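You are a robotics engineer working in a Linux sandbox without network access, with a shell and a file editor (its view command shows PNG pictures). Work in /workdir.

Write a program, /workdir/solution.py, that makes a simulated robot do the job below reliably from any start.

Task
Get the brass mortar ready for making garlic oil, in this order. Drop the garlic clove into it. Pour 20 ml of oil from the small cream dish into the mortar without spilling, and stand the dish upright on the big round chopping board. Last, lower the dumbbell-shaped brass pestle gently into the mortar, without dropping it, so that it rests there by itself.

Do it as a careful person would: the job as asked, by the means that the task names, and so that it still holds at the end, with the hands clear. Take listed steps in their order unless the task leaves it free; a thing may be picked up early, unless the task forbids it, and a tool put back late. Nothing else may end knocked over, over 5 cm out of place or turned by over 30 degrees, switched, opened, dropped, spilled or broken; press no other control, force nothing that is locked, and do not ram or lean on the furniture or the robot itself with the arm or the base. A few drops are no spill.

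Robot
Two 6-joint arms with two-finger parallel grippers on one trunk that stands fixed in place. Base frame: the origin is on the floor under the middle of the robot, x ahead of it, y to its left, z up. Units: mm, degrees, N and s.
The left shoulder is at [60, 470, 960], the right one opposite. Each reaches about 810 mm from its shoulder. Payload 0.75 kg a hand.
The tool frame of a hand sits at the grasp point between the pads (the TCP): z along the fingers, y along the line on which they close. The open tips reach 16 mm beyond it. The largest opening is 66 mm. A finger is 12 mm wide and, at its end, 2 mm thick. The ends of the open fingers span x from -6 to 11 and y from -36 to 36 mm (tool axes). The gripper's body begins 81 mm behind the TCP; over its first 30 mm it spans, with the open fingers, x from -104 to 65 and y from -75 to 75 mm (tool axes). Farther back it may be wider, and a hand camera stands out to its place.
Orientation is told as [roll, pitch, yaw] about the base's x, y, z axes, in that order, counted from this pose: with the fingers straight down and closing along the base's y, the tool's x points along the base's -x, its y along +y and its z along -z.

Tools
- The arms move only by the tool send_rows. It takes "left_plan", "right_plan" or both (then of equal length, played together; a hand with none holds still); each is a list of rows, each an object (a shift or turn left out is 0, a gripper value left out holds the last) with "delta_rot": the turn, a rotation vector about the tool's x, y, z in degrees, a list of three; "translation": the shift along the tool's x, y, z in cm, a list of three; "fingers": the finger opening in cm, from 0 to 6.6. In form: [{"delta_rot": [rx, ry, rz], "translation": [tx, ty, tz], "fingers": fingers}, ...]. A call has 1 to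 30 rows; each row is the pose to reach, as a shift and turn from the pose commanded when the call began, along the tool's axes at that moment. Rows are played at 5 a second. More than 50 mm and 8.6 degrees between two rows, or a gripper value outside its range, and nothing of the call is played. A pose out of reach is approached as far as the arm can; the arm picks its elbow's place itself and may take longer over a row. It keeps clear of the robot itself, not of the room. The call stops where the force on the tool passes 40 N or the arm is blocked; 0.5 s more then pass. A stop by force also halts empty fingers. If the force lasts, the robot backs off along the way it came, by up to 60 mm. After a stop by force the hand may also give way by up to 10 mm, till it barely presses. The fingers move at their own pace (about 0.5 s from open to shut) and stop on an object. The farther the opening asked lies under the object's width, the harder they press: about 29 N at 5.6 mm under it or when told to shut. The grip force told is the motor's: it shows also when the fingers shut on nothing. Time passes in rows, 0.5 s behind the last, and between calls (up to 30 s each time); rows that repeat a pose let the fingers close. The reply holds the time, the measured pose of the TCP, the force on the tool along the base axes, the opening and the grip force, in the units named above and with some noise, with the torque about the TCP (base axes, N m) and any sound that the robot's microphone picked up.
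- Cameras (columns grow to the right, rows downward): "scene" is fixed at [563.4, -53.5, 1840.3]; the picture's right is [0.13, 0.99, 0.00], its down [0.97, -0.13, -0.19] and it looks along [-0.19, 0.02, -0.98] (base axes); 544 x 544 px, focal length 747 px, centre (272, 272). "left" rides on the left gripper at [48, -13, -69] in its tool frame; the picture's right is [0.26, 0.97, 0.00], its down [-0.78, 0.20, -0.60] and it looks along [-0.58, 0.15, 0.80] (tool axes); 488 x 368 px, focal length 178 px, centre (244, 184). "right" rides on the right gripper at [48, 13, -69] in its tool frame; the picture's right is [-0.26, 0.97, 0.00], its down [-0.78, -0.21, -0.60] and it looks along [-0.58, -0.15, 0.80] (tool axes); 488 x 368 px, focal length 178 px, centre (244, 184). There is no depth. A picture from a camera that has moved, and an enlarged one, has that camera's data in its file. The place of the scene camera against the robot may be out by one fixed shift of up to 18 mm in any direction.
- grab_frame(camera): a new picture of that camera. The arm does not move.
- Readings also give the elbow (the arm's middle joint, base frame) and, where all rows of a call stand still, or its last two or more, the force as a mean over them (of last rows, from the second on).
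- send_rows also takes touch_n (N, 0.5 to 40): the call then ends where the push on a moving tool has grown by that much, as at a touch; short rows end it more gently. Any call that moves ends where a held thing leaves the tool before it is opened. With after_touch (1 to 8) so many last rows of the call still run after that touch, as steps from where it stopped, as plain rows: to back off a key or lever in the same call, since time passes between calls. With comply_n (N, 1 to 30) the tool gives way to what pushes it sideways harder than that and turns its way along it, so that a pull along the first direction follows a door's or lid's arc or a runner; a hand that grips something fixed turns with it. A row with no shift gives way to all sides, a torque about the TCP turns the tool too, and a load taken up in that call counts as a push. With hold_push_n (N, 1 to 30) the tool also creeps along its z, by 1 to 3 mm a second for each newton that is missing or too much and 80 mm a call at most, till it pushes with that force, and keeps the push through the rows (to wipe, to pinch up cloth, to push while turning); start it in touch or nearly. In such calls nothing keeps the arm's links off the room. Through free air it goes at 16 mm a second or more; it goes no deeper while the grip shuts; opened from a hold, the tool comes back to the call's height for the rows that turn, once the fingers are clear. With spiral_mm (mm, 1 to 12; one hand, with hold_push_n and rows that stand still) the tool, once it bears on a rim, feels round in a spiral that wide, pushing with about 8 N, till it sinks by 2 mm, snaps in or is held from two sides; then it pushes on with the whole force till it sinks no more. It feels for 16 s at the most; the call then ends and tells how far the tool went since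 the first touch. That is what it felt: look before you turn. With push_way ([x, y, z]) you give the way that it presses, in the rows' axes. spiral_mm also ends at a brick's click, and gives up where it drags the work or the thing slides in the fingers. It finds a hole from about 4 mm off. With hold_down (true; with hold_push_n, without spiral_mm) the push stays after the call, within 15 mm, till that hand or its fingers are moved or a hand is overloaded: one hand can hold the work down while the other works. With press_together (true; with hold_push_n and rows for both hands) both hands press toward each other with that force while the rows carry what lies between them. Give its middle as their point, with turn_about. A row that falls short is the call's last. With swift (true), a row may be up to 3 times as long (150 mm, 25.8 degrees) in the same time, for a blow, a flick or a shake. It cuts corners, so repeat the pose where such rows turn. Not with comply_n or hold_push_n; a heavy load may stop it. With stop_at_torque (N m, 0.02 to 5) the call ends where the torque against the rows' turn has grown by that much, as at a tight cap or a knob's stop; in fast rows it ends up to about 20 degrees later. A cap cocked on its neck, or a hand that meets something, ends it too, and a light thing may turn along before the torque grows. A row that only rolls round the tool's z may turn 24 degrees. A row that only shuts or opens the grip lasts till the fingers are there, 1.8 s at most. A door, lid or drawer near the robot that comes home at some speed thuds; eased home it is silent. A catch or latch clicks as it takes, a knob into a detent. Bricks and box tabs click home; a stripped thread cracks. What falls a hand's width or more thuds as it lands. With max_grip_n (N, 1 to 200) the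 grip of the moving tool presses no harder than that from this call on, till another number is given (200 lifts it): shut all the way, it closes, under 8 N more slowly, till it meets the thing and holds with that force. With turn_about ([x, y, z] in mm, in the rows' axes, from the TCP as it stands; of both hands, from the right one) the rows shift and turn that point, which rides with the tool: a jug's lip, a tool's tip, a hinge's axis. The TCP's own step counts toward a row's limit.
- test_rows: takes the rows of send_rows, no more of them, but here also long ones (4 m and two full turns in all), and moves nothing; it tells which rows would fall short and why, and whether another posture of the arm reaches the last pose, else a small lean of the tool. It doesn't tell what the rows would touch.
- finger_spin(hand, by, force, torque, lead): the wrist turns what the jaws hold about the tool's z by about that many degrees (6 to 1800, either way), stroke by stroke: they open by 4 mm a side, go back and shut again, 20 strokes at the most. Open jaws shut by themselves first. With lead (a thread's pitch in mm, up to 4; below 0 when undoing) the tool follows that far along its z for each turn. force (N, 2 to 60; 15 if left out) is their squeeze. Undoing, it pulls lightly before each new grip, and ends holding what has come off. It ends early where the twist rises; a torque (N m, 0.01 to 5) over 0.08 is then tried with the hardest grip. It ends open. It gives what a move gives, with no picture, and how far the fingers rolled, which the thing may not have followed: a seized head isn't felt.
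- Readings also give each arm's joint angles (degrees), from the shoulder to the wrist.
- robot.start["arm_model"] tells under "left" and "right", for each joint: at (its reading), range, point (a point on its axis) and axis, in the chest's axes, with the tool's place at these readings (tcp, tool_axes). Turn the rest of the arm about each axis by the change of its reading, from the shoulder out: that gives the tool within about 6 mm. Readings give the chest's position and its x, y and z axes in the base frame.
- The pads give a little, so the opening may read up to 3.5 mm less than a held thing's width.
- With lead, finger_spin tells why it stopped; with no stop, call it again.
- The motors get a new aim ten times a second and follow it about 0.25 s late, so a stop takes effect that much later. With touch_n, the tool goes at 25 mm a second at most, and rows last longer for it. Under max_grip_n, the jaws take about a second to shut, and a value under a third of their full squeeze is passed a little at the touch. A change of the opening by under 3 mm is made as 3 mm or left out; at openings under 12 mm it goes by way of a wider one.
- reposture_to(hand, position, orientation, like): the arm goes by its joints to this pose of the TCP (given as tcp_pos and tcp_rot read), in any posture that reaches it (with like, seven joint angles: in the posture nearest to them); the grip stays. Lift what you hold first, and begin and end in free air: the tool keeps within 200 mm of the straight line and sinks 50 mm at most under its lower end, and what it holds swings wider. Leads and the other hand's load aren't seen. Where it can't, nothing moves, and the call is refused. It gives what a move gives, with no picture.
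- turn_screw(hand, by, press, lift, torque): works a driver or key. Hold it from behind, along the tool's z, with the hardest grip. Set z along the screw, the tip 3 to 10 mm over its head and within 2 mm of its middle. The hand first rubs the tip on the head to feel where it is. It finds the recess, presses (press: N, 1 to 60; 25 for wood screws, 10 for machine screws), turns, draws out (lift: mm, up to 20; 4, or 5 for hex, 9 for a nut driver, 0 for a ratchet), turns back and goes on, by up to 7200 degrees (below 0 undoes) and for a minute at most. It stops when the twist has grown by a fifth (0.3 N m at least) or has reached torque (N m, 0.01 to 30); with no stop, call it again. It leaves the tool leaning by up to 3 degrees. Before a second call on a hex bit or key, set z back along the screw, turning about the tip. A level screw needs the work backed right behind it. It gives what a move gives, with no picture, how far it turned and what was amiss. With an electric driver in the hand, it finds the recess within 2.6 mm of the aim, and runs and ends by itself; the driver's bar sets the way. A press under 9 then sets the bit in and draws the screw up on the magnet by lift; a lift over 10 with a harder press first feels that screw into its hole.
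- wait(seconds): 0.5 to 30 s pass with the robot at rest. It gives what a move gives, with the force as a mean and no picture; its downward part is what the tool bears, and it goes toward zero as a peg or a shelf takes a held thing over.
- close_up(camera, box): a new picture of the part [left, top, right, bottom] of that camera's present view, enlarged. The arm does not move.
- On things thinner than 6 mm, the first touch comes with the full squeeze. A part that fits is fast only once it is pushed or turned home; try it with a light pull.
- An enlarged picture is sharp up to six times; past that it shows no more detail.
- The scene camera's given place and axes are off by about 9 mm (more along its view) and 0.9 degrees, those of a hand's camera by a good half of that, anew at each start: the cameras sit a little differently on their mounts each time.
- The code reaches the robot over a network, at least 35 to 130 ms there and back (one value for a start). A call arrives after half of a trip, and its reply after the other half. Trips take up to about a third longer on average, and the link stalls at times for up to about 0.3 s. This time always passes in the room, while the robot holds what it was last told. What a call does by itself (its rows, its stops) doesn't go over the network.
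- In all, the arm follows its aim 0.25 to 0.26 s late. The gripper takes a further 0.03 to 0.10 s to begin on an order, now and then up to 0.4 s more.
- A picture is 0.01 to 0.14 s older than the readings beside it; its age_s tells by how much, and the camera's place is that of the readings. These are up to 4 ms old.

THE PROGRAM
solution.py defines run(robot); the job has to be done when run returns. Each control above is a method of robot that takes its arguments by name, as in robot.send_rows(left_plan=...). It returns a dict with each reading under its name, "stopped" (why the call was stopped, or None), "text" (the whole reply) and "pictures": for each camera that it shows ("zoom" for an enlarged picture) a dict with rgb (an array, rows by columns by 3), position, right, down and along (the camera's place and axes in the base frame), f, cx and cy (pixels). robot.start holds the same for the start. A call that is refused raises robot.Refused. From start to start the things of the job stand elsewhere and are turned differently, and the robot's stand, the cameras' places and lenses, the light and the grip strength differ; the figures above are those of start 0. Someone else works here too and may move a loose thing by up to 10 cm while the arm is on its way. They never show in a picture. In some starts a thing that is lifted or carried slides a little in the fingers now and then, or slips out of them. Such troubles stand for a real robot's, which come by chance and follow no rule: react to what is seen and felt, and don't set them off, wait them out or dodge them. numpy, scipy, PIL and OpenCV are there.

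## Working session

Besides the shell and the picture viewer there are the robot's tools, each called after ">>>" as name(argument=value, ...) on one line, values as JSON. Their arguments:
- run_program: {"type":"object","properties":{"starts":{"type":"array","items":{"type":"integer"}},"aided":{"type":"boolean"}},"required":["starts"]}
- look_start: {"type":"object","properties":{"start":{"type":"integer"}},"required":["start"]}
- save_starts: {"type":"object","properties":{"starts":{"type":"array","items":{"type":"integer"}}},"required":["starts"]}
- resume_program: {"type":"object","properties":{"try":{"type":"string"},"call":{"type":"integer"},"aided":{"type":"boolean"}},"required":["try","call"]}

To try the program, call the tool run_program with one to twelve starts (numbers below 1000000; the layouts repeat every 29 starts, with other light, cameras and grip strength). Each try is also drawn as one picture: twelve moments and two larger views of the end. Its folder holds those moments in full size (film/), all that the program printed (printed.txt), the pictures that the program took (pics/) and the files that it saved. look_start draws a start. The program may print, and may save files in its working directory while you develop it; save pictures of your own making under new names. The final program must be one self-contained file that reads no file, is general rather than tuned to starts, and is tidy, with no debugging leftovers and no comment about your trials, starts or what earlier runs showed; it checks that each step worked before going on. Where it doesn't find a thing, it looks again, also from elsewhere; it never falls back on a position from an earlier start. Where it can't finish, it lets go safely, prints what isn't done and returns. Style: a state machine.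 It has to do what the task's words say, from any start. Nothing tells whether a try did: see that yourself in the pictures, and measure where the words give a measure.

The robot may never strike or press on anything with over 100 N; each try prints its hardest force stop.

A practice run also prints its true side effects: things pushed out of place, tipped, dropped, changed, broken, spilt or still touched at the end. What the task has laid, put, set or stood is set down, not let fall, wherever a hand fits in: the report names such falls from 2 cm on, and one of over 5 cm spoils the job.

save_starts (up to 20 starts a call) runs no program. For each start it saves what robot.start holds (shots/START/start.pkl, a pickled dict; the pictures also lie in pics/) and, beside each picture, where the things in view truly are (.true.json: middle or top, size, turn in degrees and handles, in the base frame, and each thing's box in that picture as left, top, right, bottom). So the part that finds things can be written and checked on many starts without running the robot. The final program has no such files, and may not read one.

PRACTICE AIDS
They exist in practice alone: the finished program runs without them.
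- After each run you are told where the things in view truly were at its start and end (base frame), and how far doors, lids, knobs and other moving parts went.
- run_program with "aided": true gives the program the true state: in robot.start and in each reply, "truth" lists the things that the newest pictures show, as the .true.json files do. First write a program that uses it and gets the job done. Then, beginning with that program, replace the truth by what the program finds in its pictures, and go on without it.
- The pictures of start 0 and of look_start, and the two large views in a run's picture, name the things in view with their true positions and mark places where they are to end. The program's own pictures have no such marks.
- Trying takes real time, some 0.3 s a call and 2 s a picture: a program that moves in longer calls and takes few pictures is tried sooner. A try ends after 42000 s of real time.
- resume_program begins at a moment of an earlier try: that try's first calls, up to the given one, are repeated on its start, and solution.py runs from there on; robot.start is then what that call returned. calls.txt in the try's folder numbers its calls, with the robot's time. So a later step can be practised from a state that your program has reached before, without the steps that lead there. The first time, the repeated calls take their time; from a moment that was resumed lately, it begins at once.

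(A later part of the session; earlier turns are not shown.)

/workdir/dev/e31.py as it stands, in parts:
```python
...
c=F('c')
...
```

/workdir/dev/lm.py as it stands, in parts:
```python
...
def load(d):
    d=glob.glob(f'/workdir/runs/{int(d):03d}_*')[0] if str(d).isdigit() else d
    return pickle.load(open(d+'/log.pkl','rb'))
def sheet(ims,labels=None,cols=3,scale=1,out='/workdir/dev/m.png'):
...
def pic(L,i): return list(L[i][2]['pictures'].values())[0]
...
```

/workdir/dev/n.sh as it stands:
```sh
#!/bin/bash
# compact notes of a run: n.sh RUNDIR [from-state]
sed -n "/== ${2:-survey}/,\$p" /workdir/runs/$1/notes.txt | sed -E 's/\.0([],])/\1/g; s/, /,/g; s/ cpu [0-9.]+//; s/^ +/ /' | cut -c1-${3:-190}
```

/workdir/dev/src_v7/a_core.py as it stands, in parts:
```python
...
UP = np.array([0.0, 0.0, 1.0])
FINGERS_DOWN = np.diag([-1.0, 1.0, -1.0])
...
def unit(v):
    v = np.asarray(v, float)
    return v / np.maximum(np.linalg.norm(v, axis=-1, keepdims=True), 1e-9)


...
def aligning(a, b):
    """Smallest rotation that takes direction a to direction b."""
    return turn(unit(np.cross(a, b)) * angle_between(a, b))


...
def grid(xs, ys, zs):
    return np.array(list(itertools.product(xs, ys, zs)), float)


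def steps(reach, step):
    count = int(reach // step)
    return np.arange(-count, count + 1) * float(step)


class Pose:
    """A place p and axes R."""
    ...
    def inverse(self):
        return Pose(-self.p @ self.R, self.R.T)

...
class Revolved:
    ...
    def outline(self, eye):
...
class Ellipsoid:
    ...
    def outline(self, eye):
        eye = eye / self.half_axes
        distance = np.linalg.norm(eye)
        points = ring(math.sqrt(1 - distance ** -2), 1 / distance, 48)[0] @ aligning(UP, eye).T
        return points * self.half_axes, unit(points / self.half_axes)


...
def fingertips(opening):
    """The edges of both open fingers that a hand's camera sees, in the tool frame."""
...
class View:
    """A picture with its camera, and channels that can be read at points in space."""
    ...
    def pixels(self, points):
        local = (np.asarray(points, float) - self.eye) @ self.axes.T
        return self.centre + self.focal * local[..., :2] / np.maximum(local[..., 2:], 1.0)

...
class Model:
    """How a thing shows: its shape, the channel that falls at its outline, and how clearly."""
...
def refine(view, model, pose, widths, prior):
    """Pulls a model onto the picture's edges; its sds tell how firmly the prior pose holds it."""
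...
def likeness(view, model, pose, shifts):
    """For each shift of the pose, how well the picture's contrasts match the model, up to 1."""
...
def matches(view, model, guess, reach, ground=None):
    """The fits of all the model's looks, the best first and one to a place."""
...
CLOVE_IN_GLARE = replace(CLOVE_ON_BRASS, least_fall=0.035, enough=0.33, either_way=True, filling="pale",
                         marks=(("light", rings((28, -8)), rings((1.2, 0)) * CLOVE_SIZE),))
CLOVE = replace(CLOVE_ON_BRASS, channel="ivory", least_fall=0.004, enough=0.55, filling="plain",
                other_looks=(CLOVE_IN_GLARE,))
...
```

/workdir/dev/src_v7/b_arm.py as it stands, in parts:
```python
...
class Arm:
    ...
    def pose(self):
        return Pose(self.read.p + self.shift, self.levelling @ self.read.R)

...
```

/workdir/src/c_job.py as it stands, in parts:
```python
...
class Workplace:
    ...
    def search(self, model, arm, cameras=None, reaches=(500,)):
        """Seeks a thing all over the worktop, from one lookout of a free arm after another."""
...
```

```bash
cd /workdir; sed -n '/INJECT/,$p' runs/030_start4/notes.txt | sed -E 's/\.0([],])/\1/g; s/, /,/g; s/ cpu [0-9.]+//; s/^ +/ /' | cut -c1-230 | sed -n '/cannot reach/,$p' | grep -v '^ ?' | head -40
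```

```text
!! the left arm cannot reach there
 #47 l n11 d [24.1,4.1,-62.6] -> [530,94.1,983.7] [5.9,32.9,84.1] F [25.9,-15,1.3] op 65.9 0.0 q [28,53,26,33,93,115]  t 72.8
== pick_clove
 #50 l n26 d [-30.1,87.8,-10.5] -> [447.7,142.1,987.9] [5,28.3,84.9] F [17.1,-8.7,1.7] op 65.9 0.1 q [30,25,74,29,76,108]  t 80.6
 #51 l n30 d [52.5,-83.9,68.5] -> [515.2,56,965.4] [1.7,24.4,83.6] F [-5.4,4.2,2] op 65.9 0.2 q [35,60,13,22,96,123]  t 87.0
 #52 l n1 d [0.2,-0.2,0.2] -> [514.5,56.8,961.5] [2.5,24.1,84.1] F [-4.6,3.3,1] op 65.9 0.1 q [35,60,13,22,96,123]  t 87.8
 cal left [-2.77,4.51,-2.06] 0.99
 #56 l n7 d [-19.6,2.4,52.8] -> [509.7,52.8,903.6] [4,23.4,84.3] F [9.5,-6.7,3.4] op 49.7 0.1 q [36,56,33,22,83,118]  t 90.6
 #58 l n10 d [9.2,-13.7,28.5] -> [513,39.7,863.9] [6,22.9,83.7] F [9.7,-6.6,-5.5] op 49.7 0.1 q [36,69,15,23,90,120]  t 93.3
 #59 l n4 d [13.2,-5.9,-13] -> [518.8,34,899.4] [2,25,82.4] F [-5.6,4.3,2.8] op 49.7 0.1 q [36,66,14,23,89,120]  t 94.5
 #60 l n4 d [-6,-1.5,18.2] -> [518.4,33,888.8] [2.7,24.8,82.6] F [0.5,-0.3,1.8] op 49.3 0.0 q [37,67,13,23,89,120]  t 95.8
 #61 l n4 d [-2.4,-1.5,8.2] -> [513.8,36.3,868.6] [5,23.2,83.3] F [6.5,-3.8,0.4] op 50.0 0.2 q [37,69,14,23,90,120]  t 97.0
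 #62 l n4 d [8.3,-5.2,-9.7] -> [521.3,32.6,912.5] [0.4,25.6,82] F [-4.1,4.7,15] op 49.7 0.1 q [37,65,13,23,89,121]  t 98.4
 #66 l n8 d [-20.7,9.9,28.7] -> [513.2,38.4,885] [4.1,24.4,90.8] F [-14.1,12.9,14.1] op 49.7 0.0 q [37,56,36,22,77,124]  t 102.4
 #67 l n2 d [-4.7,0.6,5.9] -> [513,38.7,884.9] [3.7,24.2,90.7] F [-0.1,2.3,22.7] op 49.7 0.1 q [37,56,36,22,76,124]  t 103.3
 #69 l n2 d [0,0,0] -> [505.9,37.4,885.1] [4,23.4,89.5] F [-8,7.5,25.1] op 33.1 4.7 q [38,56,37,22,77,123]  t 109.9
 #70 l n14 d [35.7,5.8,-82.4] -> [503,42.5,905.4] [7,19.6,90.3] F [17.2,-13.2,-2.2] op 18.4 8.2 q [38,62,19,20,92,129]  t 112.9
 #71 l n11 d [28.2,4.9,-63.8] -> [503.5,41.4,940.8] [5.1,21.4,90.4] F [-3.5,2.4,-0.4] op 18.4 8.7 q [38,61,14,20,95,130]  t 114.5
 #72 l n7 d [16.3,0.3,-30.6] -> [503.7,40,956.8] [3.9,22.7,89.5] F [-4.9,2.5,1.3] op 18.4 8.7 q [38,61,13,20,95,130]  t 115.7
 #73 l n6 d [9.4,-1.1,-16] -> [501.4,41.9,954.9] [4.7,22.1,89.6] F [-5.4,2.9,2] op 18.4 8.5 q [38,61,13,20,96,130]  t 116.9
 #74 l n6 d [11.7,-3.1,-17.3] -> [501.2,41.5,959] [4.5,22.4,89.5] F [-4.3,2.6,2.1] op 18.4 8.3 q [38,61,12,21,96,130]  t 118.0
== drop_clove
 #75 l n30 d [49,39.6,-36.1] -> [493.7,38.9,954.5] [-5.1,15.7,67.2] F [4.3,-3.3,0.9] op 18.4 8.0 q [40,62,10,14,99,112] stopped in row 10 (left hand): the force on the tool passed its limit at 40 N (the readings are from after the
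!! the left arm met too much force or was blocked
== drop_clove
 #76 l n30 d [38.5,9.2,-36.2] -> [448.3,80.2,916.3] [14.6,8.3,71.4] F [-476.8,404.5,-124.7] op 18.4 8.3 q [40,59,22,14,109,114] stopped in row 3 (left hand): the force on the tool passed its limit at 40 N (the readings are from af
!! the left arm met too much force or was blocked
== drop_clove
 #77 l n30 d [-0.9,27.5,-23.5] -> [402.6,116.9,933] [23.4,3.8,55.3] F [24.8,-22.6,2.8] op 18.4 8.4 q [43,50,38,7,114,99]  t 130.7
 #78 l n30 d [4.7,53.8,-31.5] -> [370.6,136.5,985.7] [10.1,0.9,23.9] F [15,-16,4.5] op 18.4 8.8 q [48,27,66,-2,97,72]  t 137.2
 #79 l n23 d [7.7,14.3,-16.1] -> [358.3,144.4,1004.9] [6.1,-1.5,12.4] F [13,-14.8,3.6] op 18.4 8.7 q [49,20,74,-4,91,62]  t 142.4
!! the left hand did not get where it was sent
== drop_clove
 #80 l n30 d [-55.3,-112,-17.6] -> [433,45.6,1031.7] [-5.1,-32.6,-30.7] F [0.1,-1.1,5.4] op 18.4 8.9 q [51,20,74,-7,54,21]  t 149.3
 #81 l n15 d [-36,-13.9,21.4] -> [459.6,12.3,1028] [-1.9,-42.9,-48.4] F [-12,12,-3.3] op 18.4 8.1 q [48,24,74,3,40,-2]  t 152.8
 #82 l n6 d [6.5,2.8,12.4] -> [464.7,10,1015.7] [-2,-42,-48.1] F [-13,12.8,-3.8] op 18.4 8.1 q [48,25,73,3,40,-3]  t 154.6
 #85 l n16 d [-12.6,8.9,55.1] -> [500.7,-19.7,982.3] [-1.7,-41.5,-48.3] F [-16.3,16.1,-4.2] op 18.4 8.9 q [47,37,59,4,42,-4]  t 158.7
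 #87 l n17 d [-1.8,-0,36.8] -> [519.2,-37.9,956.3] [-0.9,-40.4,-48.9] F [-18.9,20.1,-2.8] op 18.4 8.2 q [47,46,48,3,46,-3]  t 162.8
RELEASE clove [520.49,-51.58,942.17] tilt 70.73
 #88 l n2 d [0,0,0] -> [519.9,-38.2,956.7] [-0.6,-40.3,-49.1] F [-17.5,18.9,-3.6] op 35.3 0.1 q [47,46,47,2,47,-3]  t 164.0
```

```bash
cd /workdir/dev; cat ov.py | head -30; python3 ov.py 030_start10 3 1.0 16 19 20 22 43 47; ./n.sh 030_start10 survey 150 | sed -n 60,100p
```

```text
# usage: ov.py RUN cols scale idx...   pictures of a run with the fitted outlines
import sys,pickle,glob,cv2,numpy as np
from lm import load,pic,sheet
def rundir(d): return glob.glob(f'/workdir/runs/{d}')[0] if '_' in d else glob.glob(f'/workdir/runs/{int(d):03d}_*')[0]
def drawn(L,M,i):
    im=np.array(pic(L,i)['rgb'] if i else L[0][2]['pictures']['scene']['rgb'])
    for m in M:
        if m['i']==i and m['pts'] is not None:
            for u,w in m['pts']:
                if abs(u)<9999 and abs(w)<9999: cv2.circle(im,(int(u),int(w)),1,(255,0,0),-1)
    return im
if __name__=='__main__':
    d=rundir(sys.argv[1]); L=load(d); M=pickle.load(open(d+'/matches.pkl','rb'))
    idx=[int(a) for a in sys.argv[4:]] or [i for i,l in enumerate(L) if l[2].get('pictures')]
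    sheet([drawn(L,M,i) for i in idx],idx,int(sys.argv[2]),float(sys.argv[3]))
 ? #54 clove reach 30 merit [1.29] [477.3,129.6,884.8] moved [-2.1,1.9,0.5] tilt 0.19
 ? #55 clove reach 12 merit [1.26] [477.3,128.7,884.2] moved [-0,-0.9,-0.6] tilt 0.14
 #56 l n4 d [-2.6,-0.1,37.1] -> [475.9,145.3,933.3] [3.4,-24.8,-90.8] F [-14.3,8.3,-1.5] op 50.0 0.1 q [31,26,81,23,59,-69]  t 56.0
 #57 l n2 d [2.7,0.9,8.1] -> [476.9,144,925.2] [2.5,-24.4,-90.9] F [-16.6,10.2,-2] op 50.0 0.1 q [31,27,80,23,59,-69]  t 57.0
 ? #58 clove reach 12 merit [0.75,0.24] [474.9,122.4,884.3] moved [-2.4,-6.3,0.1] tilt 0.02
 ? #59 clove reach 140.0 merit [1.51,1.06,0.63,0.03] [575.3,96,884.8] moved [98,-32.7,0.6] tilt 0.03
 ? #60 clove reach 12 merit [0.09] [565.8,101.2,884.8] moved [-9.5,5.2,0] tilt 0.03
 ? #61 clove reach 12 merit [0.7] [484.9,23.3,885.1] moved [2.5,-2,0.4] tilt 0.24
 ? #62 clove reach 12 merit [0.75] [478.4,131.8,884] moved [3.8,5.4,-1.3] tilt 0.18
!! the clove is not to be seen where it was
 #63 l n11 d [-18.3,2.7,-65.9] -> [476.8,152.1,970.6] [0.4,-23.3,-90.5] F [-0.1,-0.7,-9.5] op 50.0 0.1 q [30,26,74,21,70,-66]  t 62.6
 #64 l n8 d [-11.3,2,-77.5] -> [478.9,172.8,1046] [0.4,-23.4,-90.4] F [0.3,-1.6,-9.1] op 50.0 0.1 q [28,23,64,21,82,-64]  t 64.8
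== pick_clove
 ? #65 clove reach 153.0 merit [0.84,0.73,0.68,0.59,0.45,0.37] [568.7,72.8,884.8] moved [-14.7,-23.4,24.5] tilt 0.01
 ? #66 clove reach 12 merit [0.15,0] [556.9,64.5,884.8] moved [-11.8,-8.3,0] tilt 0.01
 ? #67 clove reach 12 merit [0.66] [464.8,161,884.7] moved [0.4,-0.5,-0.1] tilt 0.05
 ? #68 clove reach 12 merit [0.12,0] [628.1,1.5,884.9] moved [-7.1,2.8,-0] tilt 0.04
 ? #69 clove reach 153.0 merit [1.42,1.24,1.12,0.98,0.84,0.74,0.66,0.63] [479.5,131.6,885.2] moved [-103.9,35.3,24.9] tilt 0.18
 ? #70 clove reach 12 merit [0.92] [479.7,130.8,885] moved [0.2,-0.8,-0.2] tilt 0.01
 ? #71 clove reach 12 merit [1.48,0.05] [725,143.8,884.7] moved [0.4,3.1,-0.2] tilt 0.26
!! no grip on the clove is both in reach and clear of the other things
== pick_clove
 ? #72 clove reach 153.0 merit [1.54,1.43,1.24,1.19,1.02,0.95] [479.9,131.4,885.2] moved [-103.5,35.1,24.9] tilt 0.13
 ? #73 clove reach 12 merit [1.07] [479.7,130.6,884.8] moved [-0.2,-0.8,-0.4] tilt 0.21
 #74 l n6 d [24.7,3.7,76.2] -> [484.9,167.9,992.2] [5.1,-24.8,-97.3] F [3.1,-1.3,6.8] op 65.9 0.0 q [28,23,74,22,70,-74]  t 73.3
 cal left [1.71,-2.73,2.02] 0.71
 ? #76 clove reach 30 merit [1.36] [477.8,129.5,883.8] moved [-1.9,-1.1,-1] tilt 0.42
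 ? #77 clove reach 12 merit [0.85] [477.7,125.7,883.6] moved [-0.1,-3.8,-0.2] tilt 0.39
 ? #78 clove reach 140.0 merit [1.36,1.32,1.24,1.04] [423.3,35.9,884.8] moved [-56.4,-94.8,0] tilt 0.05
 ? #79 clove reach 12 merit [1.44,0] [424.5,34.8,884.9] moved [1.2,-1,0.1] tilt 0.11
!! the clove has been moved
 #80 l n11 d [-18.5,4.5,-65.7] -> [484.2,175.1,1041.3] [3.2,-24.5,-97] F [-6.4,2.1,-8.4] op 65.9 0.1 q [27,23,65,22,81,-71]  t 78.7
 #81 l n11 d [-11.7,3.2,-77.2] -> [483.5,199,1130.2] [4.9,-24.8,-97.6] F [-23.8,9.4,-14.3] op 65.9 0.0 q [24,24,47,22,96,-68]  t 81.5
== pick_clove
 ? #82 clove reach 153.0 merit [0.92,0.65,0.64,0.55,0.41,0.25] [568.6,73.4,884.9] moved [-14.8,-22.9,24.6] tilt 0.03
 ? #83 clove reach 12 merit [0.23,0,0] [555.6,67,884.9] moved [-13.1,-6.4,0] tilt 0.03
 ? #84 clove reach 12 merit [0] [672.1,30.8,884.7] moved [2,-2,0] tilt 0.03
 ? #85 clove reach 12 merit [0.31] [524.6,188.6,884.9] moved [3.4,-1.9,0] tilt 0.03
 ? #86 clove reach 153.0 merit [1.52,1.19,0.85] [479,132,885.7] moved [-104.3,35.8,25.4] tilt 0.51
 ? #87 clove reach 12 merit [1.3] [478.8,127.9,885.7] moved [-0.2,-4.2,-0] tilt 0.4
 #88 l n25 d [33.1,-21.8,163] -> [472.5,162,964.1] [1.9,-24.5,-77.1] F [9.8,-4.8,3.9] op 65.9 0.1 q [31,20,84,19,58,-54]  t 91.5
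```

View /workdir/dev/m.png

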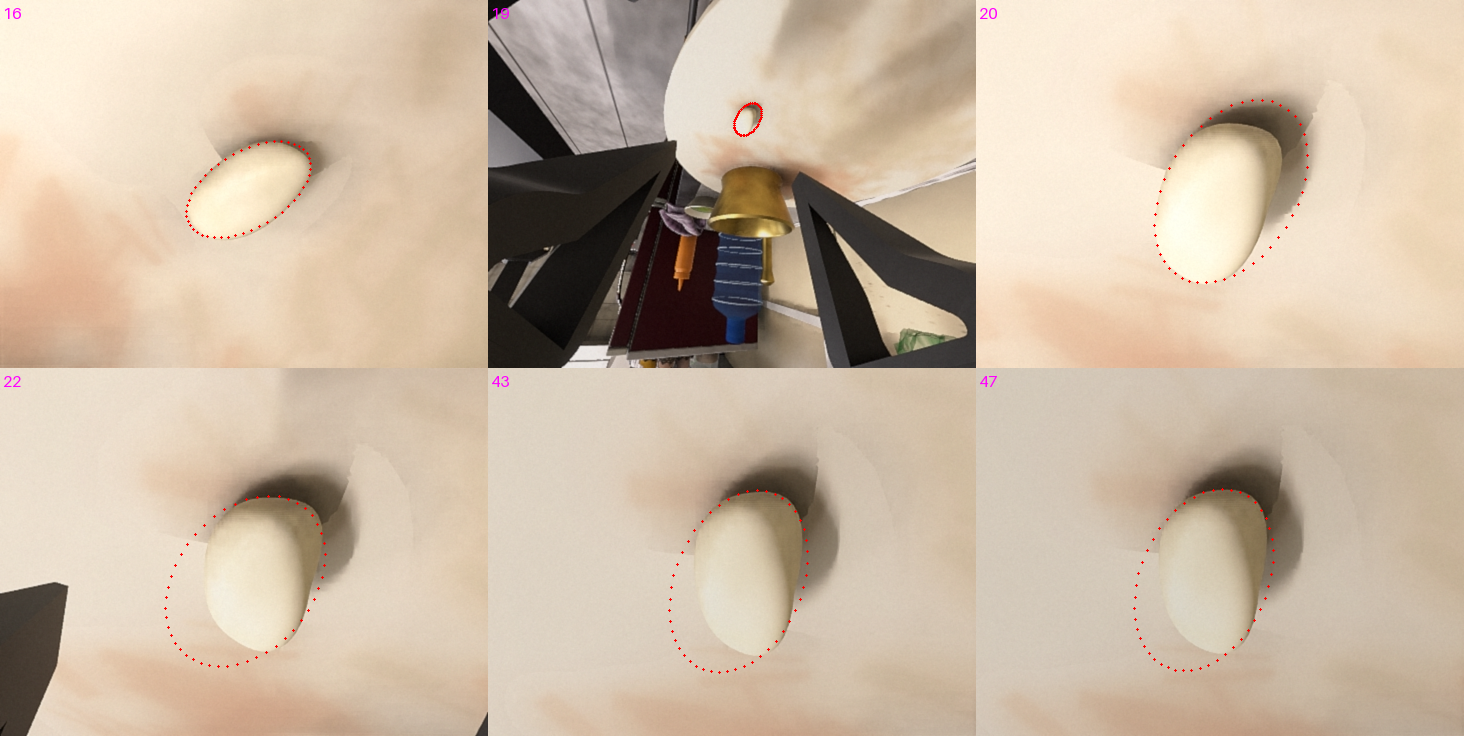

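```bash
cd /workdir; for d in runs/0[0-3]*_start*; do [ -f $d/notes.txt ] && echo "$(basename $d) $(grep '^ cal' $d/notes.txt | uniq | sed 's/ cal //; s/, /,/g' | tr '\n' ' ' | cut -c1-200)"; done | tail -48; cat dev/lm.py
```

```text
020_start1008 left [-4.36,6.59,4.53] 0.6 right [-4.16,7.81,-3.42] 0.93 
020_start2 left [3.08,1.11,4.34] 0.81 right [2.15,-2.44,-8.82] 0.94 
020_start3 left [-7.04,1.57,2.05] 0.83 right [7.17,1.32,-14.47] 0.9 
020_start5 left [1.26,-1.41,-4.43] 0.96 right [-0.89,1.64,-12.53] 0.71 
020_start6013 left [-0.56,0.14,-5.77] 0.65 right [-3.98,4.64,0.64] 0.94 
021_start11615 left [0.47,1.23,1.65] 0.86 right [2.04,1.41,-3.8] 0.93 right [0.58,1.18,-3.51] 0.97 
021_start14516 left [-4.5,-4.09,18.06] 0.88 right [-0.09,-4.73,-1.7] 0.93 right [-1.06,-4.4,-1.75] 0.96 
021_start17417 left [-1.24,4.09,-1.17] 0.75 left [-1.54,3.78,-0.82] 0.81 right [-6.22,0.86,0.27] 0.68 right [-8.0,0.31,1.32] 0.69 
021_start20318 left [2.85,1.4,1.99] 0.67 right [2.71,-2.95,-17.0] 0.92 right [2.17,-2.76,-16.57] 0.96 
021_start23220 left [-3.0,1.81,-9.61] 0.88 right [6.64,0.19,-13.86] 0.56 right [5.08,1.16,-11.47] 0.71 
021_start26121 left [5.56,6.21,-8.09] 0.71 left [6.45,6.53,-8.46] 0.74 right [-3.46,-0.48,7.39] 0.96 right [-4.1,-0.07,7.7] 0.99 
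021_start29026 left [0.42,-2.2,-3.89] 0.61 left [0.38,-1.63,-3.56] 0.63 right [5.1,-4.2,4.69] 0.82 right [5.11,-4.41,5.3] 0.94 
021_start2911 left [2.21,-1.44,-13.71] 0.61 left [-1.05,2.41,-5.88] 0.76 right [-2.32,-1.6,-2.69] 0.62 right [-2.65,-1.33,-2.3] 0.81 
021_start31927 left [0.0,0.0,0.0] 0.0 left [-8.02,0.52,5.15] 0.93 right [-2.11,5.2,-0.28] 0.93 right [-2.56,4.16,0.43] 0.96 
021_start34828 left [-3.94,6.96,3.45] 0.64 right [7.64,0.29,-12.03] 0.69 right [6.51,0.57,-11.1] 0.76 
021_start5812 left [-9.19,-0.08,1.9] 0.83 left [-9.14,0.26,2.05] 0.88 right [-3.91,-0.08,-4.61] 0.65 right [-4.95,-0.25,-4.44] 0.68 
021_start8714 left [-11.18,-6.16,8.11] 0.84 right [7.17,0.46,-9.3] 0.89 right [5.76,0.8,-9.54] 0.94 
022_start1 left [0.75,-4.13,2.21] 0.89 left [0.38,-4.27,2.0] 0.94 right [-2.25,0.22,7.09] 0.67 right [-3.88,-1.24,8.2] 0.68 
022_start2 left [3.14,1.06,4.41] 0.78 right [2.4,-2.62,-8.55] 0.92 right [1.72,-2.88,-8.08] 0.97 
022_start3 left [-6.93,1.52,1.71] 0.61 left [-7.55,1.1,2.47] 0.9 left [-7.27,1.14,2.01] 0.97 right [7.26,1.65,-15.06] 0.88 right [6.49,0.07,-14.47] 0.97 
022_start5 left [1.32,-1.33,-4.39] 0.97 right [-0.89,1.35,-12.55] 0.72 right [-1.9,1.14,-11.81] 0.83 
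022_start6 left [2.88,6.17,-12.53] 0.83 
023_start17417 left [-1.25,4.01,-1.0] 0.74 left [-1.27,3.67,-1.31] 0.78 right [-6.3,1.25,0.12] 0.64 right [-7.76,0.46,1.17] 0.67 
023_start3 left [-6.99,1.58,1.83] 0.64 left [-7.19,0.86,2.79] 0.9 right [7.38,0.93,-14.88] 0.92 right [6.41,0.59,-14.24] 0.97 
023_start35 left [1.57,-4.01,-3.87] 0.86 right [-7.77,-0.02,-0.5] 0.92 right [-8.87,0.37,-0.47] 0.99 
023_start6 left [2.97,6.01,-12.74] 0.82 right [-1.57,3.56,-5.65] 0.64 right [-2.93,2.17,-5.07] 0.72 
024_start1 left [0.74,-4.19,2.14] 0.89 left [0.99,-4.4,1.92] 0.9 right [-2.11,-0.16,7.09] 0.64 right [-3.31,-1.63,7.84] 0.67 
024_start35 left [1.5,-4.1,-3.82] 0.86 right [-8.07,-0.42,-0.66] 0.9 right [-9.89,0.75,-0.88] 0.99 
024_start64 left [0.39,-4.07,2.45] 0.74 right [-3.35,-1.06,-5.28] 0.9 right [-4.34,-1.34,-5.06] 0.99 
024_start93 left [0.58,0.24,-4.33] 0.72 right [8.75,-0.44,-2.51] 0.79 right [7.77,-1.2,-1.37] 0.86 
026_start66941 left [-0.34,0.56,-4.73] 0.67 right [1.44,0.09,-3.56] 0.93 right [0.58,-0.87,-3.04] 0.94 
027_start1008 left [-4.38,6.63,4.45] 0.61 
029_start0 left [-6.74,-2.03,1.9] 0.75 
029_start1 left [0.71,-4.63,2.23] 0.89 
029_start1008 left [-4.44,6.43,4.41] 0.61 left [-7.07,6.48,5.25] 0.62 
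029_start2 left [3.14,1.16,4.36] 0.81 
029_start3 left [-6.82,1.63,1.66] 0.67 left [-7.58,1.16,2.4] 0.9 
029_start4 left [-2.1,3.18,-1.77] 0.96 
029_start5 left [1.29,-1.41,-4.28] 0.96 
029_start6 left [2.8,6.17,-13.3] 0.82 
030_start10 left [8.48,-11.2,-12.0] 0.56 left [-1.04,0.46,6.96] 0.64 left [1.71,-2.73,2.02] 0.71 left [1.41,-2.36,1.83] 0.74 
030_start11 left [0.11,2.1,-0.47] 0.79 left [0.35,2.25,-0.34] 0.82 
030_start12 left [4.59,4.73,-1.96] 0.78 left [4.04,5.06,-1.97] 0.86 
030_start2 left [3.35,1.08,4.56] 0.78 left [2.61,1.63,4.67] 0.82 
030_start4 left [-2.05,3.32,-1.82] 0.97 left [-2.77,4.51,-2.06] 0.99 
030_start7 left [4.6,-0.95,-6.84] 0.82 
030_start8 left [3.48,1.88,-1.36] 0.94 
030_start9 left [-3.36,-3.1,5.24] 0.65 
import sys,pickle,glob
import numpy as np
from PIL import Image, ImageDraw
def load(d):
    d=glob.glob(f'/workdir/runs/{int(d):03d}_*')[0] if str(d).isdigit() else d
    return pickle.load(open(d+'/log.pkl','rb'))
def sheet(ims,labels=None,cols=3,scale=1,out='/workdir/dev/m.png'):
    ims=[Image.fromarray(np.ascontiguousarray(i)).convert('RGB') for i in ims]
    if scale!=1: ims=[i.resize((int(i.width*scale),int(i.height*scale)),Image.LANCZOS) for i in ims]
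    rows=[list(range(k,min(k+cols,len(ims)))) for k in range(0,len(ims),cols)]
    w=max(i.width for i in ims); H=[max(ims[j].height for j in r) for r in rows]
    m=Image.new('RGB',(w*min(cols,len(ims)),sum(H))); y=0
    for r,h in zip(rows,H):
        for c,j in enumerate(r):
            m.paste(ims[j],(c*w,y))
            if labels: ImageDraw.Draw(m).text((c*w+3,y+3),str(labels[j]),fill=(255,0,255),font_size=16)
        y+=h
    m.save(out)
def pic(L,i): return list(L[i][2]['pictures'].values())[0]
if __name__=='__main__':
    L=load(sys.argv[1])
    if len(sys.argv)==2:
        print([(i,l[0][:5],l[1].get('camera','')) for i,l in enumerate(L) if l[2].get('pictures')])
    else:
        idx=[int(a) for a in sys.argv[4:]]
        sheet([pic(L,i)['rgb'] for i in idx],idx,int(sys.argv[2]),float(sys.argv[3]))
```

```bash
cd /workdir/dev; python3 ov.py 030_start10 3 1.0 10 18 41 53 12 13
```

```text
(no output)
```

View /workdir/dev/m.png

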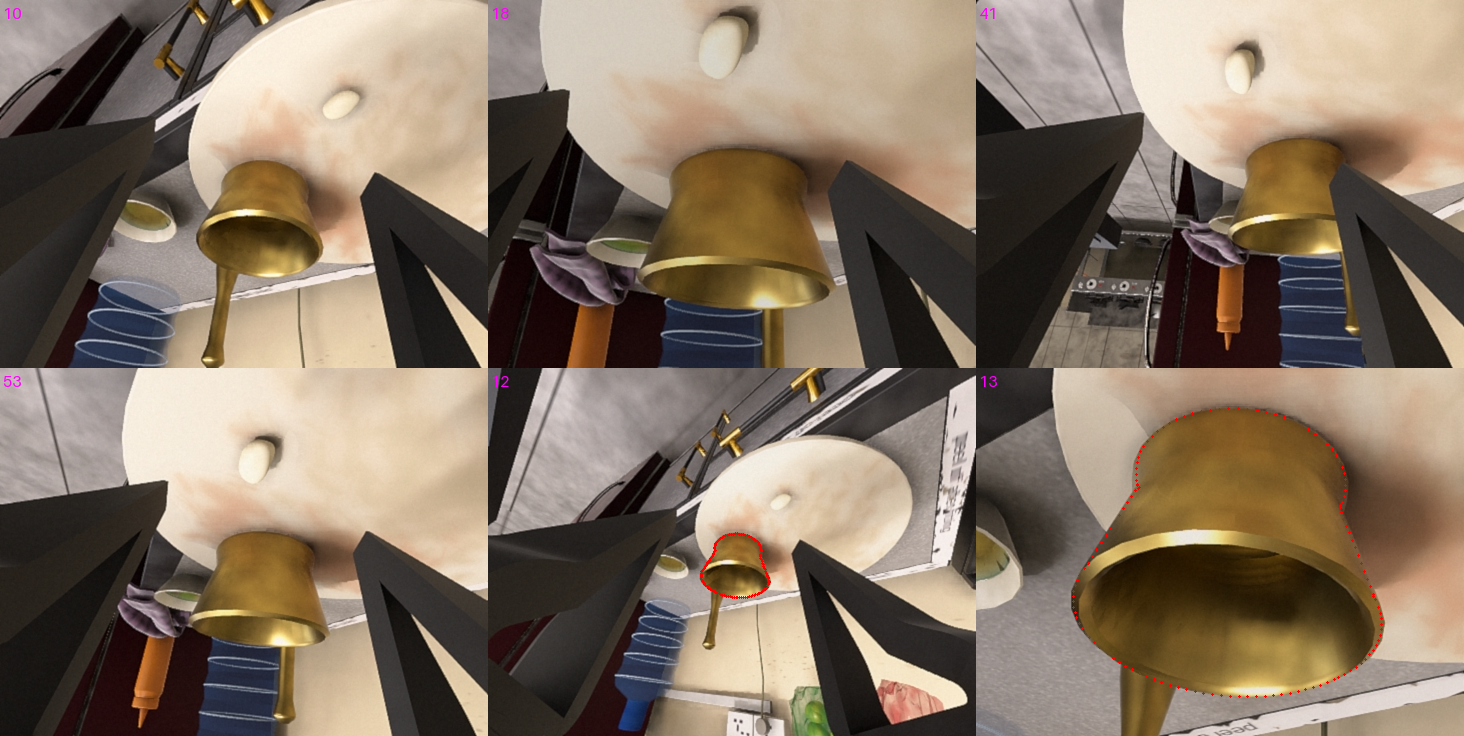

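```bash
cd /workdir/dev; head -20 stress.py; cat > cd1.py <<'EOF'
import sys,glob,pickle,os
from stress import *
from lm import load,pic
from multiprocessing import Pool
WIDE=replace(CLOVE,shift_sd=(40,40,14),other_looks=(replace(CLOVE_IN_GLARE,shift_sd=(40,40,14)),))
def view_of(L,m):
    v=View(pic(L,m['i'])); v.eye=m['eye']; v.axes=m['axes']; return v
def one(d):
    L=load(d); M=pickle.load(open(d+'/matches.pkl','rb')); out=[]
    for m in M:
        if m['name']!='clove' or m['reach']!=12 or m['pose'] is None: continue
        g=Pose(*m['guess']); dist=np.linalg.norm(g.p-m['eye'])
        if dist>190 or m['merit']<0.7: continue
        v=view_of(L,m)
        a=matches(v,CLOVE,g,12); b=matches(v,WIDE,g,12)
        if a and b: out.append((os.path.basename(d),m['i'],round(dist),round(a[0][0],2),round(b[0][0],2),(b[0][1].p-a[0][1].p).round(1).tolist()))
        if len(out)>=4: break
    return out
if __name__=='__main__':
    ds=[d for d in sorted(glob.glob('/workdir/runs/0*_start*')) if os.path.exists(d+'/matches.pkl') and int(os.path.basename(d)[:3])>=20]
    seen={}
    for d in ds: seen[d.split('start')[-1]]=d
    with Pool(8) as p:
        for r in p.map(one,list(seen.values())):
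            if r: print(r[0][0],' | '.join(f'{x[2]}: {x[3]}>{x[4]} dz{x[5][2]}' for x in r))
EOF
nproc; time python3 cd1.py
```

```text
# usage: stress.py MODELREGEX gain [camera]   re-runs stored fits with the current code at another exposure (gain relative to the typical one)
import sys,glob,pickle,re,numpy as np,types,cv2
sys.path.insert(0,'/workdir/dev')
from lm import sheet
mod=types.ModuleType('cur'); sys.modules['cur']=mod; G=mod.__dict__; G['say']=lambda *a:None
exec(compile(''.join(open(f).read() for f in sorted(glob.glob('/workdir/src/*.py'))),'s','exec'),G)
globals().update({k:v for k,v in G.items() if not k.startswith('__')})
TYP={'left':72,'right':91,'scene':106}
def runs(pat='*'): return sorted(d[:-10] for d in glob.glob(f'/workdir/runs/{pat}/cases.pkl'))
def own_gain(d):
    try: return pickle.load(open(d+'/gain.pkl','rb'))
    except FileNotFoundError: pass
    S=pickle.load(open(d+'/log.pkl','rb'))[0][2]
    ref={'left':(45,62,95,147),'right':None,'scene':None}
    g={c:float(np.mean(np.percentile(S['pictures'][c]['rgb'],np.arange(30,76,5)))/t) for c,t in (('left',90),('right',104),('scene',118))}
    pickle.dump(g,open(d+'/gain.pkl','wb')); return g
def view_of(c,gain=1.0):
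    v=c['view']; rgb=np.clip(v['rgb'].astype(np.float32)*gain,0,255).astype(np.uint8)
    view=View(dict(position=v['eye'],right=v['axes'][0],down=v['axes'][1],along=v['axes'][2],f=v['focal'],cx=v['centre'][0],cy=v['centre'][1],rgb=rgb))
    m=np.unpackbits(v['mask'])[:rgb.shape[0]*rgb.shape[1]].reshape(rgb.shape[:2])>0
2
029_start1 171: 1.87>1.8 dz-1.0 | 122: 1.51>1.68 dz1.8 | 93: 1.7>1.63 dz0.9 | 94: 1.62>1.62 dz0.3
029_start1008 160: 1.69>1.68 dz-2.2 | 116: 1.57>1.52 dz-0.6 | 88: 1.48>1.57 dz0.7 | 163: 1.39>1.61 dz5.0
030_start2 166: 1.37>1.4 dz1.8 | 118: 1.49>1.61 dz1.8 | 91: 1.55>1.57 dz0.5 | 93: 1.62>1.66 dz0.7
029_start3 164: 1.62>1.62 dz-0.8 | 117: 1.51>1.62 dz2.0 | 90: 1.58>1.65 dz0.9 | 158: 1.62>1.59 dz-6.7
029_start5 174: 1.71>1.67 dz-7.2 | 126: 1.7>1.64 dz-2.3 | 100: 1.66>1.65 dz0.7 | 165: 1.74>1.78 dz-1.9
021_start11615 155: 1.74>1.6 dz-2.3 | 117: 1.63>1.73 dz-3.5 | 92: 1.59>1.59 dz0.2
021_start14516 157: 1.48>1.55 dz-1.6 | 103: 1.51>1.53 dz1.0 | 77: 1.69>1.71 dz0.3
023_start17417 164: 1.61>1.82 dz-8.0 | 124: 1.67>1.7 dz-1.4 | 94: 1.51>1.65 dz1.5
021_start20318 169: 1.67>1.73 dz-7.9 | 121: 1.51>1.53 dz-0.1 | 91: 1.52>1.54 dz1.5
021_start23220 165: 1.67>1.65 dz-2.0 | 130: 1.63>1.68 dz-7.8 | 99: 1.52>1.54 dz0.3
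021_start26121 184: 1.67>1.81 dz-6.9 | 131: 1.55>1.6 dz1.3 | 104: 1.55>1.54 dz1.1
021_start29026 181: 1.68>1.73 dz-4.1 | 125: 1.72>1.71 dz1.3 | 96: 1.65>1.67 dz0.9 | 96: 1.64>1.64 dz0.3
021_start2911 174: 1.56>1.58 dz-8.3 | 126: 1.46>1.71 dz-12.3 | 97: 1.59>1.63 dz-3.5
021_start31927 156: 1.74>1.77 dz-7.5 | 110: 1.8>1.89 dz1.2 | 84: 1.5>1.54 dz0.6
021_start34828 165: 1.7>1.69 dz-2.2 | 115: 1.67>1.65 dz-0.2 | 88: 1.56>1.66 dz1.4
021_start5812 172: 1.53>1.59 dz-2.2 | 117: 1.44>1.51 dz1.3 | 89: 1.66>1.67 dz0.9
021_start8714 160: 1.71>1.7 dz-2.6 | 108: 1.75>1.65 dz-3.4 | 81: 1.48>1.6 dz1.0 | 80: 1.46>1.52 dz-0.3
029_start6 174: 1.5>1.57 dz-7.3 | 136: 1.52>1.49 dz-4.7 | 106: 1.51>1.62 dz2.4 | 180: 2.14>2.13 dz0.7
024_start35 166: 1.6>1.76 dz-3.2 | 127: 1.7>1.61 dz0.7 | 100: 1.58>1.68 dz1.1 | 102: 1.67>1.67 dz0.4
024_start64 165: 1.62>1.71 dz-4.0 | 119: 1.72>1.72 dz0.4 | 94: 1.59>1.61 dz1.0
024_start93 171: 1.61>1.6 dz-3.1 | 125: 1.68>1.65 dz0.6 | 100: 1.58>1.58 dz0.9
026_start66941 154: 1.5>1.49 dz-0.3 | 180: 1.37>1.41 dz1.5 | 125: 1.49>1.44 dz1.5 | 99: 1.26>1.3 dz0.8
029_start0 172: 1.48>1.6 dz-5.8 | 120: 1.58>1.69 dz-2.7 | 91: 1.53>1.53 dz0.3 | 162: 1.2>1.35 dz-6.8
030_start4 180: 1.64>1.58 dz7.1 | 123: 1.35>1.67 dz3.1 | 95: 1.62>1.66 dz1.7 | 172: 1.7>1.74 dz5.4
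030_start10 156: 1.3>1.69 dz-12.1 | 115: 0.75>1.72 dz-14.1 | 167: 0.77>1.41 dz-13.4 | 166: 0.85>1.6 dz-16.4
030_start11 177: 1.7>1.77 dz-9.0 | 122: 1.63>1.65 dz-6.2 | 94: 1.59>1.48 dz0.0 | 167: 1.84>1.83 dz1.8
030_start12 169: 1.82>1.84 dz-2.9 | 127: 1.61>1.53 dz4.3 | 99: 1.28>1.66 dz4.5 | 96: 1.41>1.78 dz3.8
030_start7 166: 1.74>1.87 dz-9.5 | 128: 1.73>1.72 dz-1.5 | 102: 1.62>1.67 dz1.8 | 174: 1.73>1.79 dz-2.7
030_start8 171: 1.54>1.55 dz4.7 | 125: 1.53>1.58 dz3.5 | 97: 1.62>1.56 dz2.2 | 97: 1.68>1.73 dz1.2
030_start9 173: 1.63>1.64 dz1.4 | 115: 1.69>1.68 dz0.5 | 91: 1.01>1.28 dz8.8 | 156: 1.31>1.54 dz-8.7
real	0m33.435s
user	0m54.436s
sys	0m1.804s
```

```bash
cd /workdir/dev; ./n.sh 030_start9 pick_clove 170 | head -14; cat > cd2.py <<'EOF'
from cd1 import *
ims=[];lab=[]
for d,k in (('030_start9',2),('030_start12',2),('030_start10',1)):
    d='/workdir/runs/'+d; L=load(d); M=pickle.load(open(d+'/matches.pkl','rb'))
    ms=[m for m in M if m['name']=='clove' and m['reach']==12 and m['pose'] is not None and np.linalg.norm(m['guess'][0]-m['eye'])<190 and m['merit']>=0.7]
    m=ms[k]; v=view_of(L,m); im=v.rgb.copy()
    for mod_,col in ((CLOVE,(255,0,0)),(WIDE,(0,0,255))):
        p=matches(v,mod_,Pose(*m['guess']),12)[0][1]
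        for u,w in v.pixels(v.outline(CLOVE.shape,p)[0]): cv2.circle(im,(int(u),int(w)),1,col,-1)
    ims.append(im); lab.append(m['i'])
sheet(ims,lab,3,1)
EOF
python3 cd2.py
```

```text
== pick_clove
 ? #14 clove reach 153.0 merit [1.62,1.17,0.96] [481.7,114.3,871.3] moved [-99.6,31.1,23.2] tilt 0.28
 ? #15 clove reach 12 merit [1.68] [481,114.1,871.4] moved [-0.8,-0.2,0.2] tilt 0.35
 #16 l n10 d [-10.6,58.9,88.5] -> [477.9,149.9,969.4] [1.6,-27.5,-87.2] F [-9.3,4.8,1.4] op 66.0 0.2 q [29,24,79,25,63,-66]  t 16.6
 cal left [-3.36,-3.1,5.24] 0.65
 ? #18 clove reach 30 merit [2.03] [486.7,111.6,872.7] moved [5.7,-2.6,1.2] tilt 0.1
 ? #19 clove reach 12 merit [1.63] [485.9,110.9,872.3] moved [-0.8,-0.7,-0.4] tilt 0.15
 #20 l n7 d [4.9,2.8,61.1] -> [487.6,126.1,916.2] [0.9,-26.6,-81.7] F [0.6,0.4,5.2] op 50.0 0.2 q [32,30,79,24,55,-61]  t 19.4
 #21 l n1 d [2.2,-4,2.4] -> [485.3,126.2,913.1] [0.3,-26.4,-80.8] F [2.8,-1.1,4.2] op 50.0 0.1 q [32,30,80,24,55,-60]  t 20.1
 ? #22 clove reach 12 merit [1.69,0.37] [486,110.8,873.6] moved [0,-0.1,1.3] tilt 0.41
 #23 l n4 d [0.5,-2.3,28.8] -> [483.3,114.3,888.4] [0,-26.3,-74.1] F [4,-1.2,6.1] op 50.0 0.1 q [34,31,82,22,48,-52]  t 21.8
 ? #24 clove reach 12 merit [1.14] [485.4,114.2,876.4] moved [-0.5,3.4,2.9] tilt 0.22
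 #25 l n2 d [0,0,0] -> [480.9,112.6,887.2] [-0.5,-26.2,-73.8] F [-0.6,0.6,7] op 17.0 5.1 q [34,31,82,22,48,-52]  t 25.7
 #26 l n9 d [-39.7,-0.7,-80.8] -> [479.5,113.8,948.4] [-2.4,-24,-73.1] F [-0.7,-0.3,-9.4] op 17.0 6.2 q [34,29,74,19,61,-46]  t 28.1
```

View /workdir/dev/m.png

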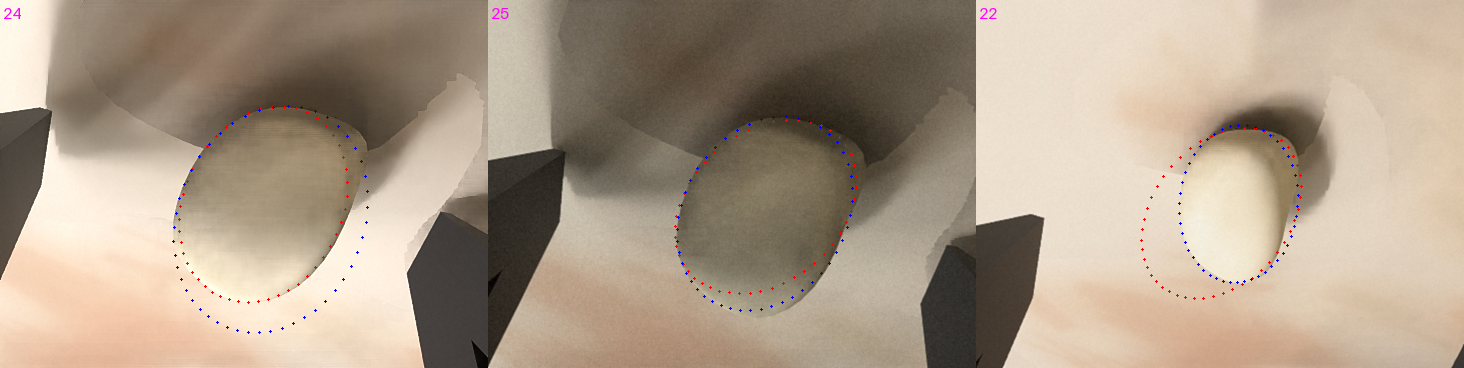

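```bash
cd /workdir/dev; cat > cal1.py <<'EOF'
import sys,glob,pickle,os,re
from stress import *
from lm import load,pic
from multiprocessing import Pool
def readpose(o,side):
    return Pose(o[side+'_tcp_pos'],Rotation.from_euler("xyz",o[side+"_tcp_rot"],degrees=True).as_matrix()@FINGERS_DOWN)
def fit(p,rgb,read,opening):
    tips=fingertips(opening)
    model=Model("fingers",tips,tips.points,"dark",least_fall=0.08,tolerance=0.4,step=1,enough=0.5,shift_sd=(40,40,40),turn_sd=(0.01,0.01,0.01))
    view=View({**p,'rgb':rgb},read.inverse())
    sight=unit(np.array([3,0,16])-view.eye)
    shifts=grid(steps(9,1),steps(9,1),steps(21,1.5))@aligning(UP,sight).T
    start=Pose(shifts[np.argmax(likeness(view,model,Pose(),shifts))])
    f=refine(view,model,start,(2,1.5,1,1,0.7),start); return -f.pose.p,f.agreement
def warp(p,ref):
    s=ref['f']/p['f']; A=np.array([[s,0,ref['cx']-.5-s*(p['cx']-.5)],[0,s,ref['cy']-.5-s*(p['cy']-.5)]])
    return cv2.warpAffine(np.asarray(p['rgb']),A,ref['rgb'].shape[1::-1],flags=cv2.INTER_CUBIC)
def one(d):
    L=load(d); N=open(d+'/notes.txt').read().split('\n'); out={}
    for side in ('left','right'):
        idx=[]
        for k,l in enumerate(N):
            if l.startswith(' cal '+side):
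                m=re.search(r'#(\d+)',N[k-1]); i=int(m.group(1))+1
                if L[i][0]=='close_up': idx.append(i)
        if not idx: continue
        ref=pic(L,idx[0]); o=L[idx[0]][2] if side+'_tcp_pos' in L[idx[0]][2] else L[idx[0]-1][2]
        read=readpose(o,side); op=o[side+'_opening']
        ims=[warp(pic(L,i),ref) for i in idx]; st=warp(L[0][2]['pictures'][side],ref)
        # whole frames taken at the full opening
        full=[warp(pic(L,i),ref) for i,l in enumerate(L) if l[0]=='grab_frame' and l[1]['camera']==side and i>idx[0] and l[2].get(side+'_opening',0)>65][:6]
        a=fit(ref,ims[0],read,op); b=fit(ref,np.maximum(st,ims[0]),read,op); c=fit(ref,np.max(ims+[st],0),read,op)
        out[side]=(a,b,c)
    return os.path.basename(d),out
if __name__=='__main__':
    ds=[d for d in sorted(glob.glob('/workdir/runs/0*_start*')) if os.path.exists(d+'/matches.pkl') and int(os.path.basename(d)[:3])>=20]
    seen={}
    for d in ds:
        k=d.split('start')[-1]
        if k not in seen or 'cal right' in open(d+'/notes.txt').read(): seen[k]=d
    with Pool(2) as p:
        for n,o in p.map(one,list(seen.values())):
            print(n,'  '.join(f"{s[0]}: {a[1]:.2f}/{np.linalg.norm(a[0]-c[0]):.1f} {b[1]:.2f}/{np.linalg.norm(b[0]-c[0]):.1f} {c[1]:.2f}" for s,(a,b,c) in o.items()))
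EOF
time python3 cal1.py
```

```text
024_start1 l: 0.89/0.1 0.90/0.0 0.92  r: 0.64/0.3 0.64/1.8 0.67
020_start1008 l: 0.60/1.4 0.67/0.0 0.67  r: 0.93/0.4 0.89/0.0 0.89
022_start2 l: 0.78/0.4 0.71/0.6 0.75  r: 0.92/0.3 0.97/0.2 0.96
023_start3 l: 0.64/0.9 0.83/0.1 0.97  r: 0.92/0.8 0.86/0.2 0.96
022_start5 l: 0.97/0.1 0.94/0.0 0.96  r: 0.72/0.1 0.67/0.1 0.76
020_start6013 l: 0.65/0.1 0.68/0.0 0.68  r: 0.94/0.3 0.96/0.0 0.96
021_start11615 l: 0.86/0.1 0.92/0.0 0.93  r: 0.93/0.2 0.90/0.3 0.94
021_start14516 l: 0.88/0.1 0.93/0.0 0.94  r: 0.93/0.4 0.96/0.0 0.96
023_start17417 l: 0.74/0.4 0.82/0.2 0.93  r: 0.64/0.3 0.64/0.1 0.67
021_start20318 l: 0.67/0.2 0.69/0.0 0.67  r: 0.92/0.8 0.86/0.1 0.88
021_start23220 l: 0.88/0.3 0.78/0.1 0.81  r: 0.56/2.5 0.62/1.5 0.68
021_start26121 l: 0.71/0.3 0.90/0.0 0.96  r: 0.96/0.2 0.93/0.1 0.97
021_start29026 l: 0.61/1.7 0.79/0.1 0.83  r: 0.82/0.1 0.93/0.3 0.94
021_start2911 l: 0.61/8.8 0.88/0.0 0.94  r: 0.62/0.9 0.64/0.8 0.75
021_start31927 l: 0.44/7.4 0.96/0.0 0.96  r: 0.93/0.2 0.94/0.1 0.97
021_start34828 l: 0.64/0.2 0.67/1.0 0.65  r: 0.69/0.9 0.67/0.6 0.65
021_start5812 l: 0.83/0.2 0.74/0.0 0.78  r: 0.65/0.2 0.90/0.1 0.88
021_start8714 l: 0.84/0.1 0.87/0.1 0.91  r: 0.89/0.2 0.93/0.6 0.90
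023_start6 l: 0.82/0.6 0.75/0.3 0.86  r: 0.64/0.2 0.65/1.5 0.69
024_start35 l: 0.86/0.1 0.94/0.0 0.96  r: 0.90/0.1 0.94/0.3 0.99
024_start64 l: 0.74/0.8 0.75/0.0 0.76  r: 0.90/0.1 0.97/0.4 0.99
024_start93 l: 0.72/0.3 0.69/0.0 0.68  r: 0.79/0.6 0.96/0.2 0.94
026_start66941 l: 0.67/0.3 0.67/0.1 0.67  r: 0.93/0.2 0.94/0.2 0.97
029_start0 l: 0.75/0.2 0.99/0.1 0.99
029_start4 l: 0.96/0.1 0.94/0.0 0.96
030_start10 l: 0.56/19.2 0.67/0.0 0.67
030_start11 l: 0.79/0.2 0.81/0.1 0.81
030_start12 l: 0.78/0.2 0.83/0.2 0.83
030_start7 l: 0.82/0.4 0.79/0.1 0.75
030_start8 l: 0.94/0.1 0.92/0.1 0.96
030_start9 l: 0.65/0.0 0.67/0.0 0.65
real	0m13.625s
user	0m12.601s
sys	0m3.124s
```

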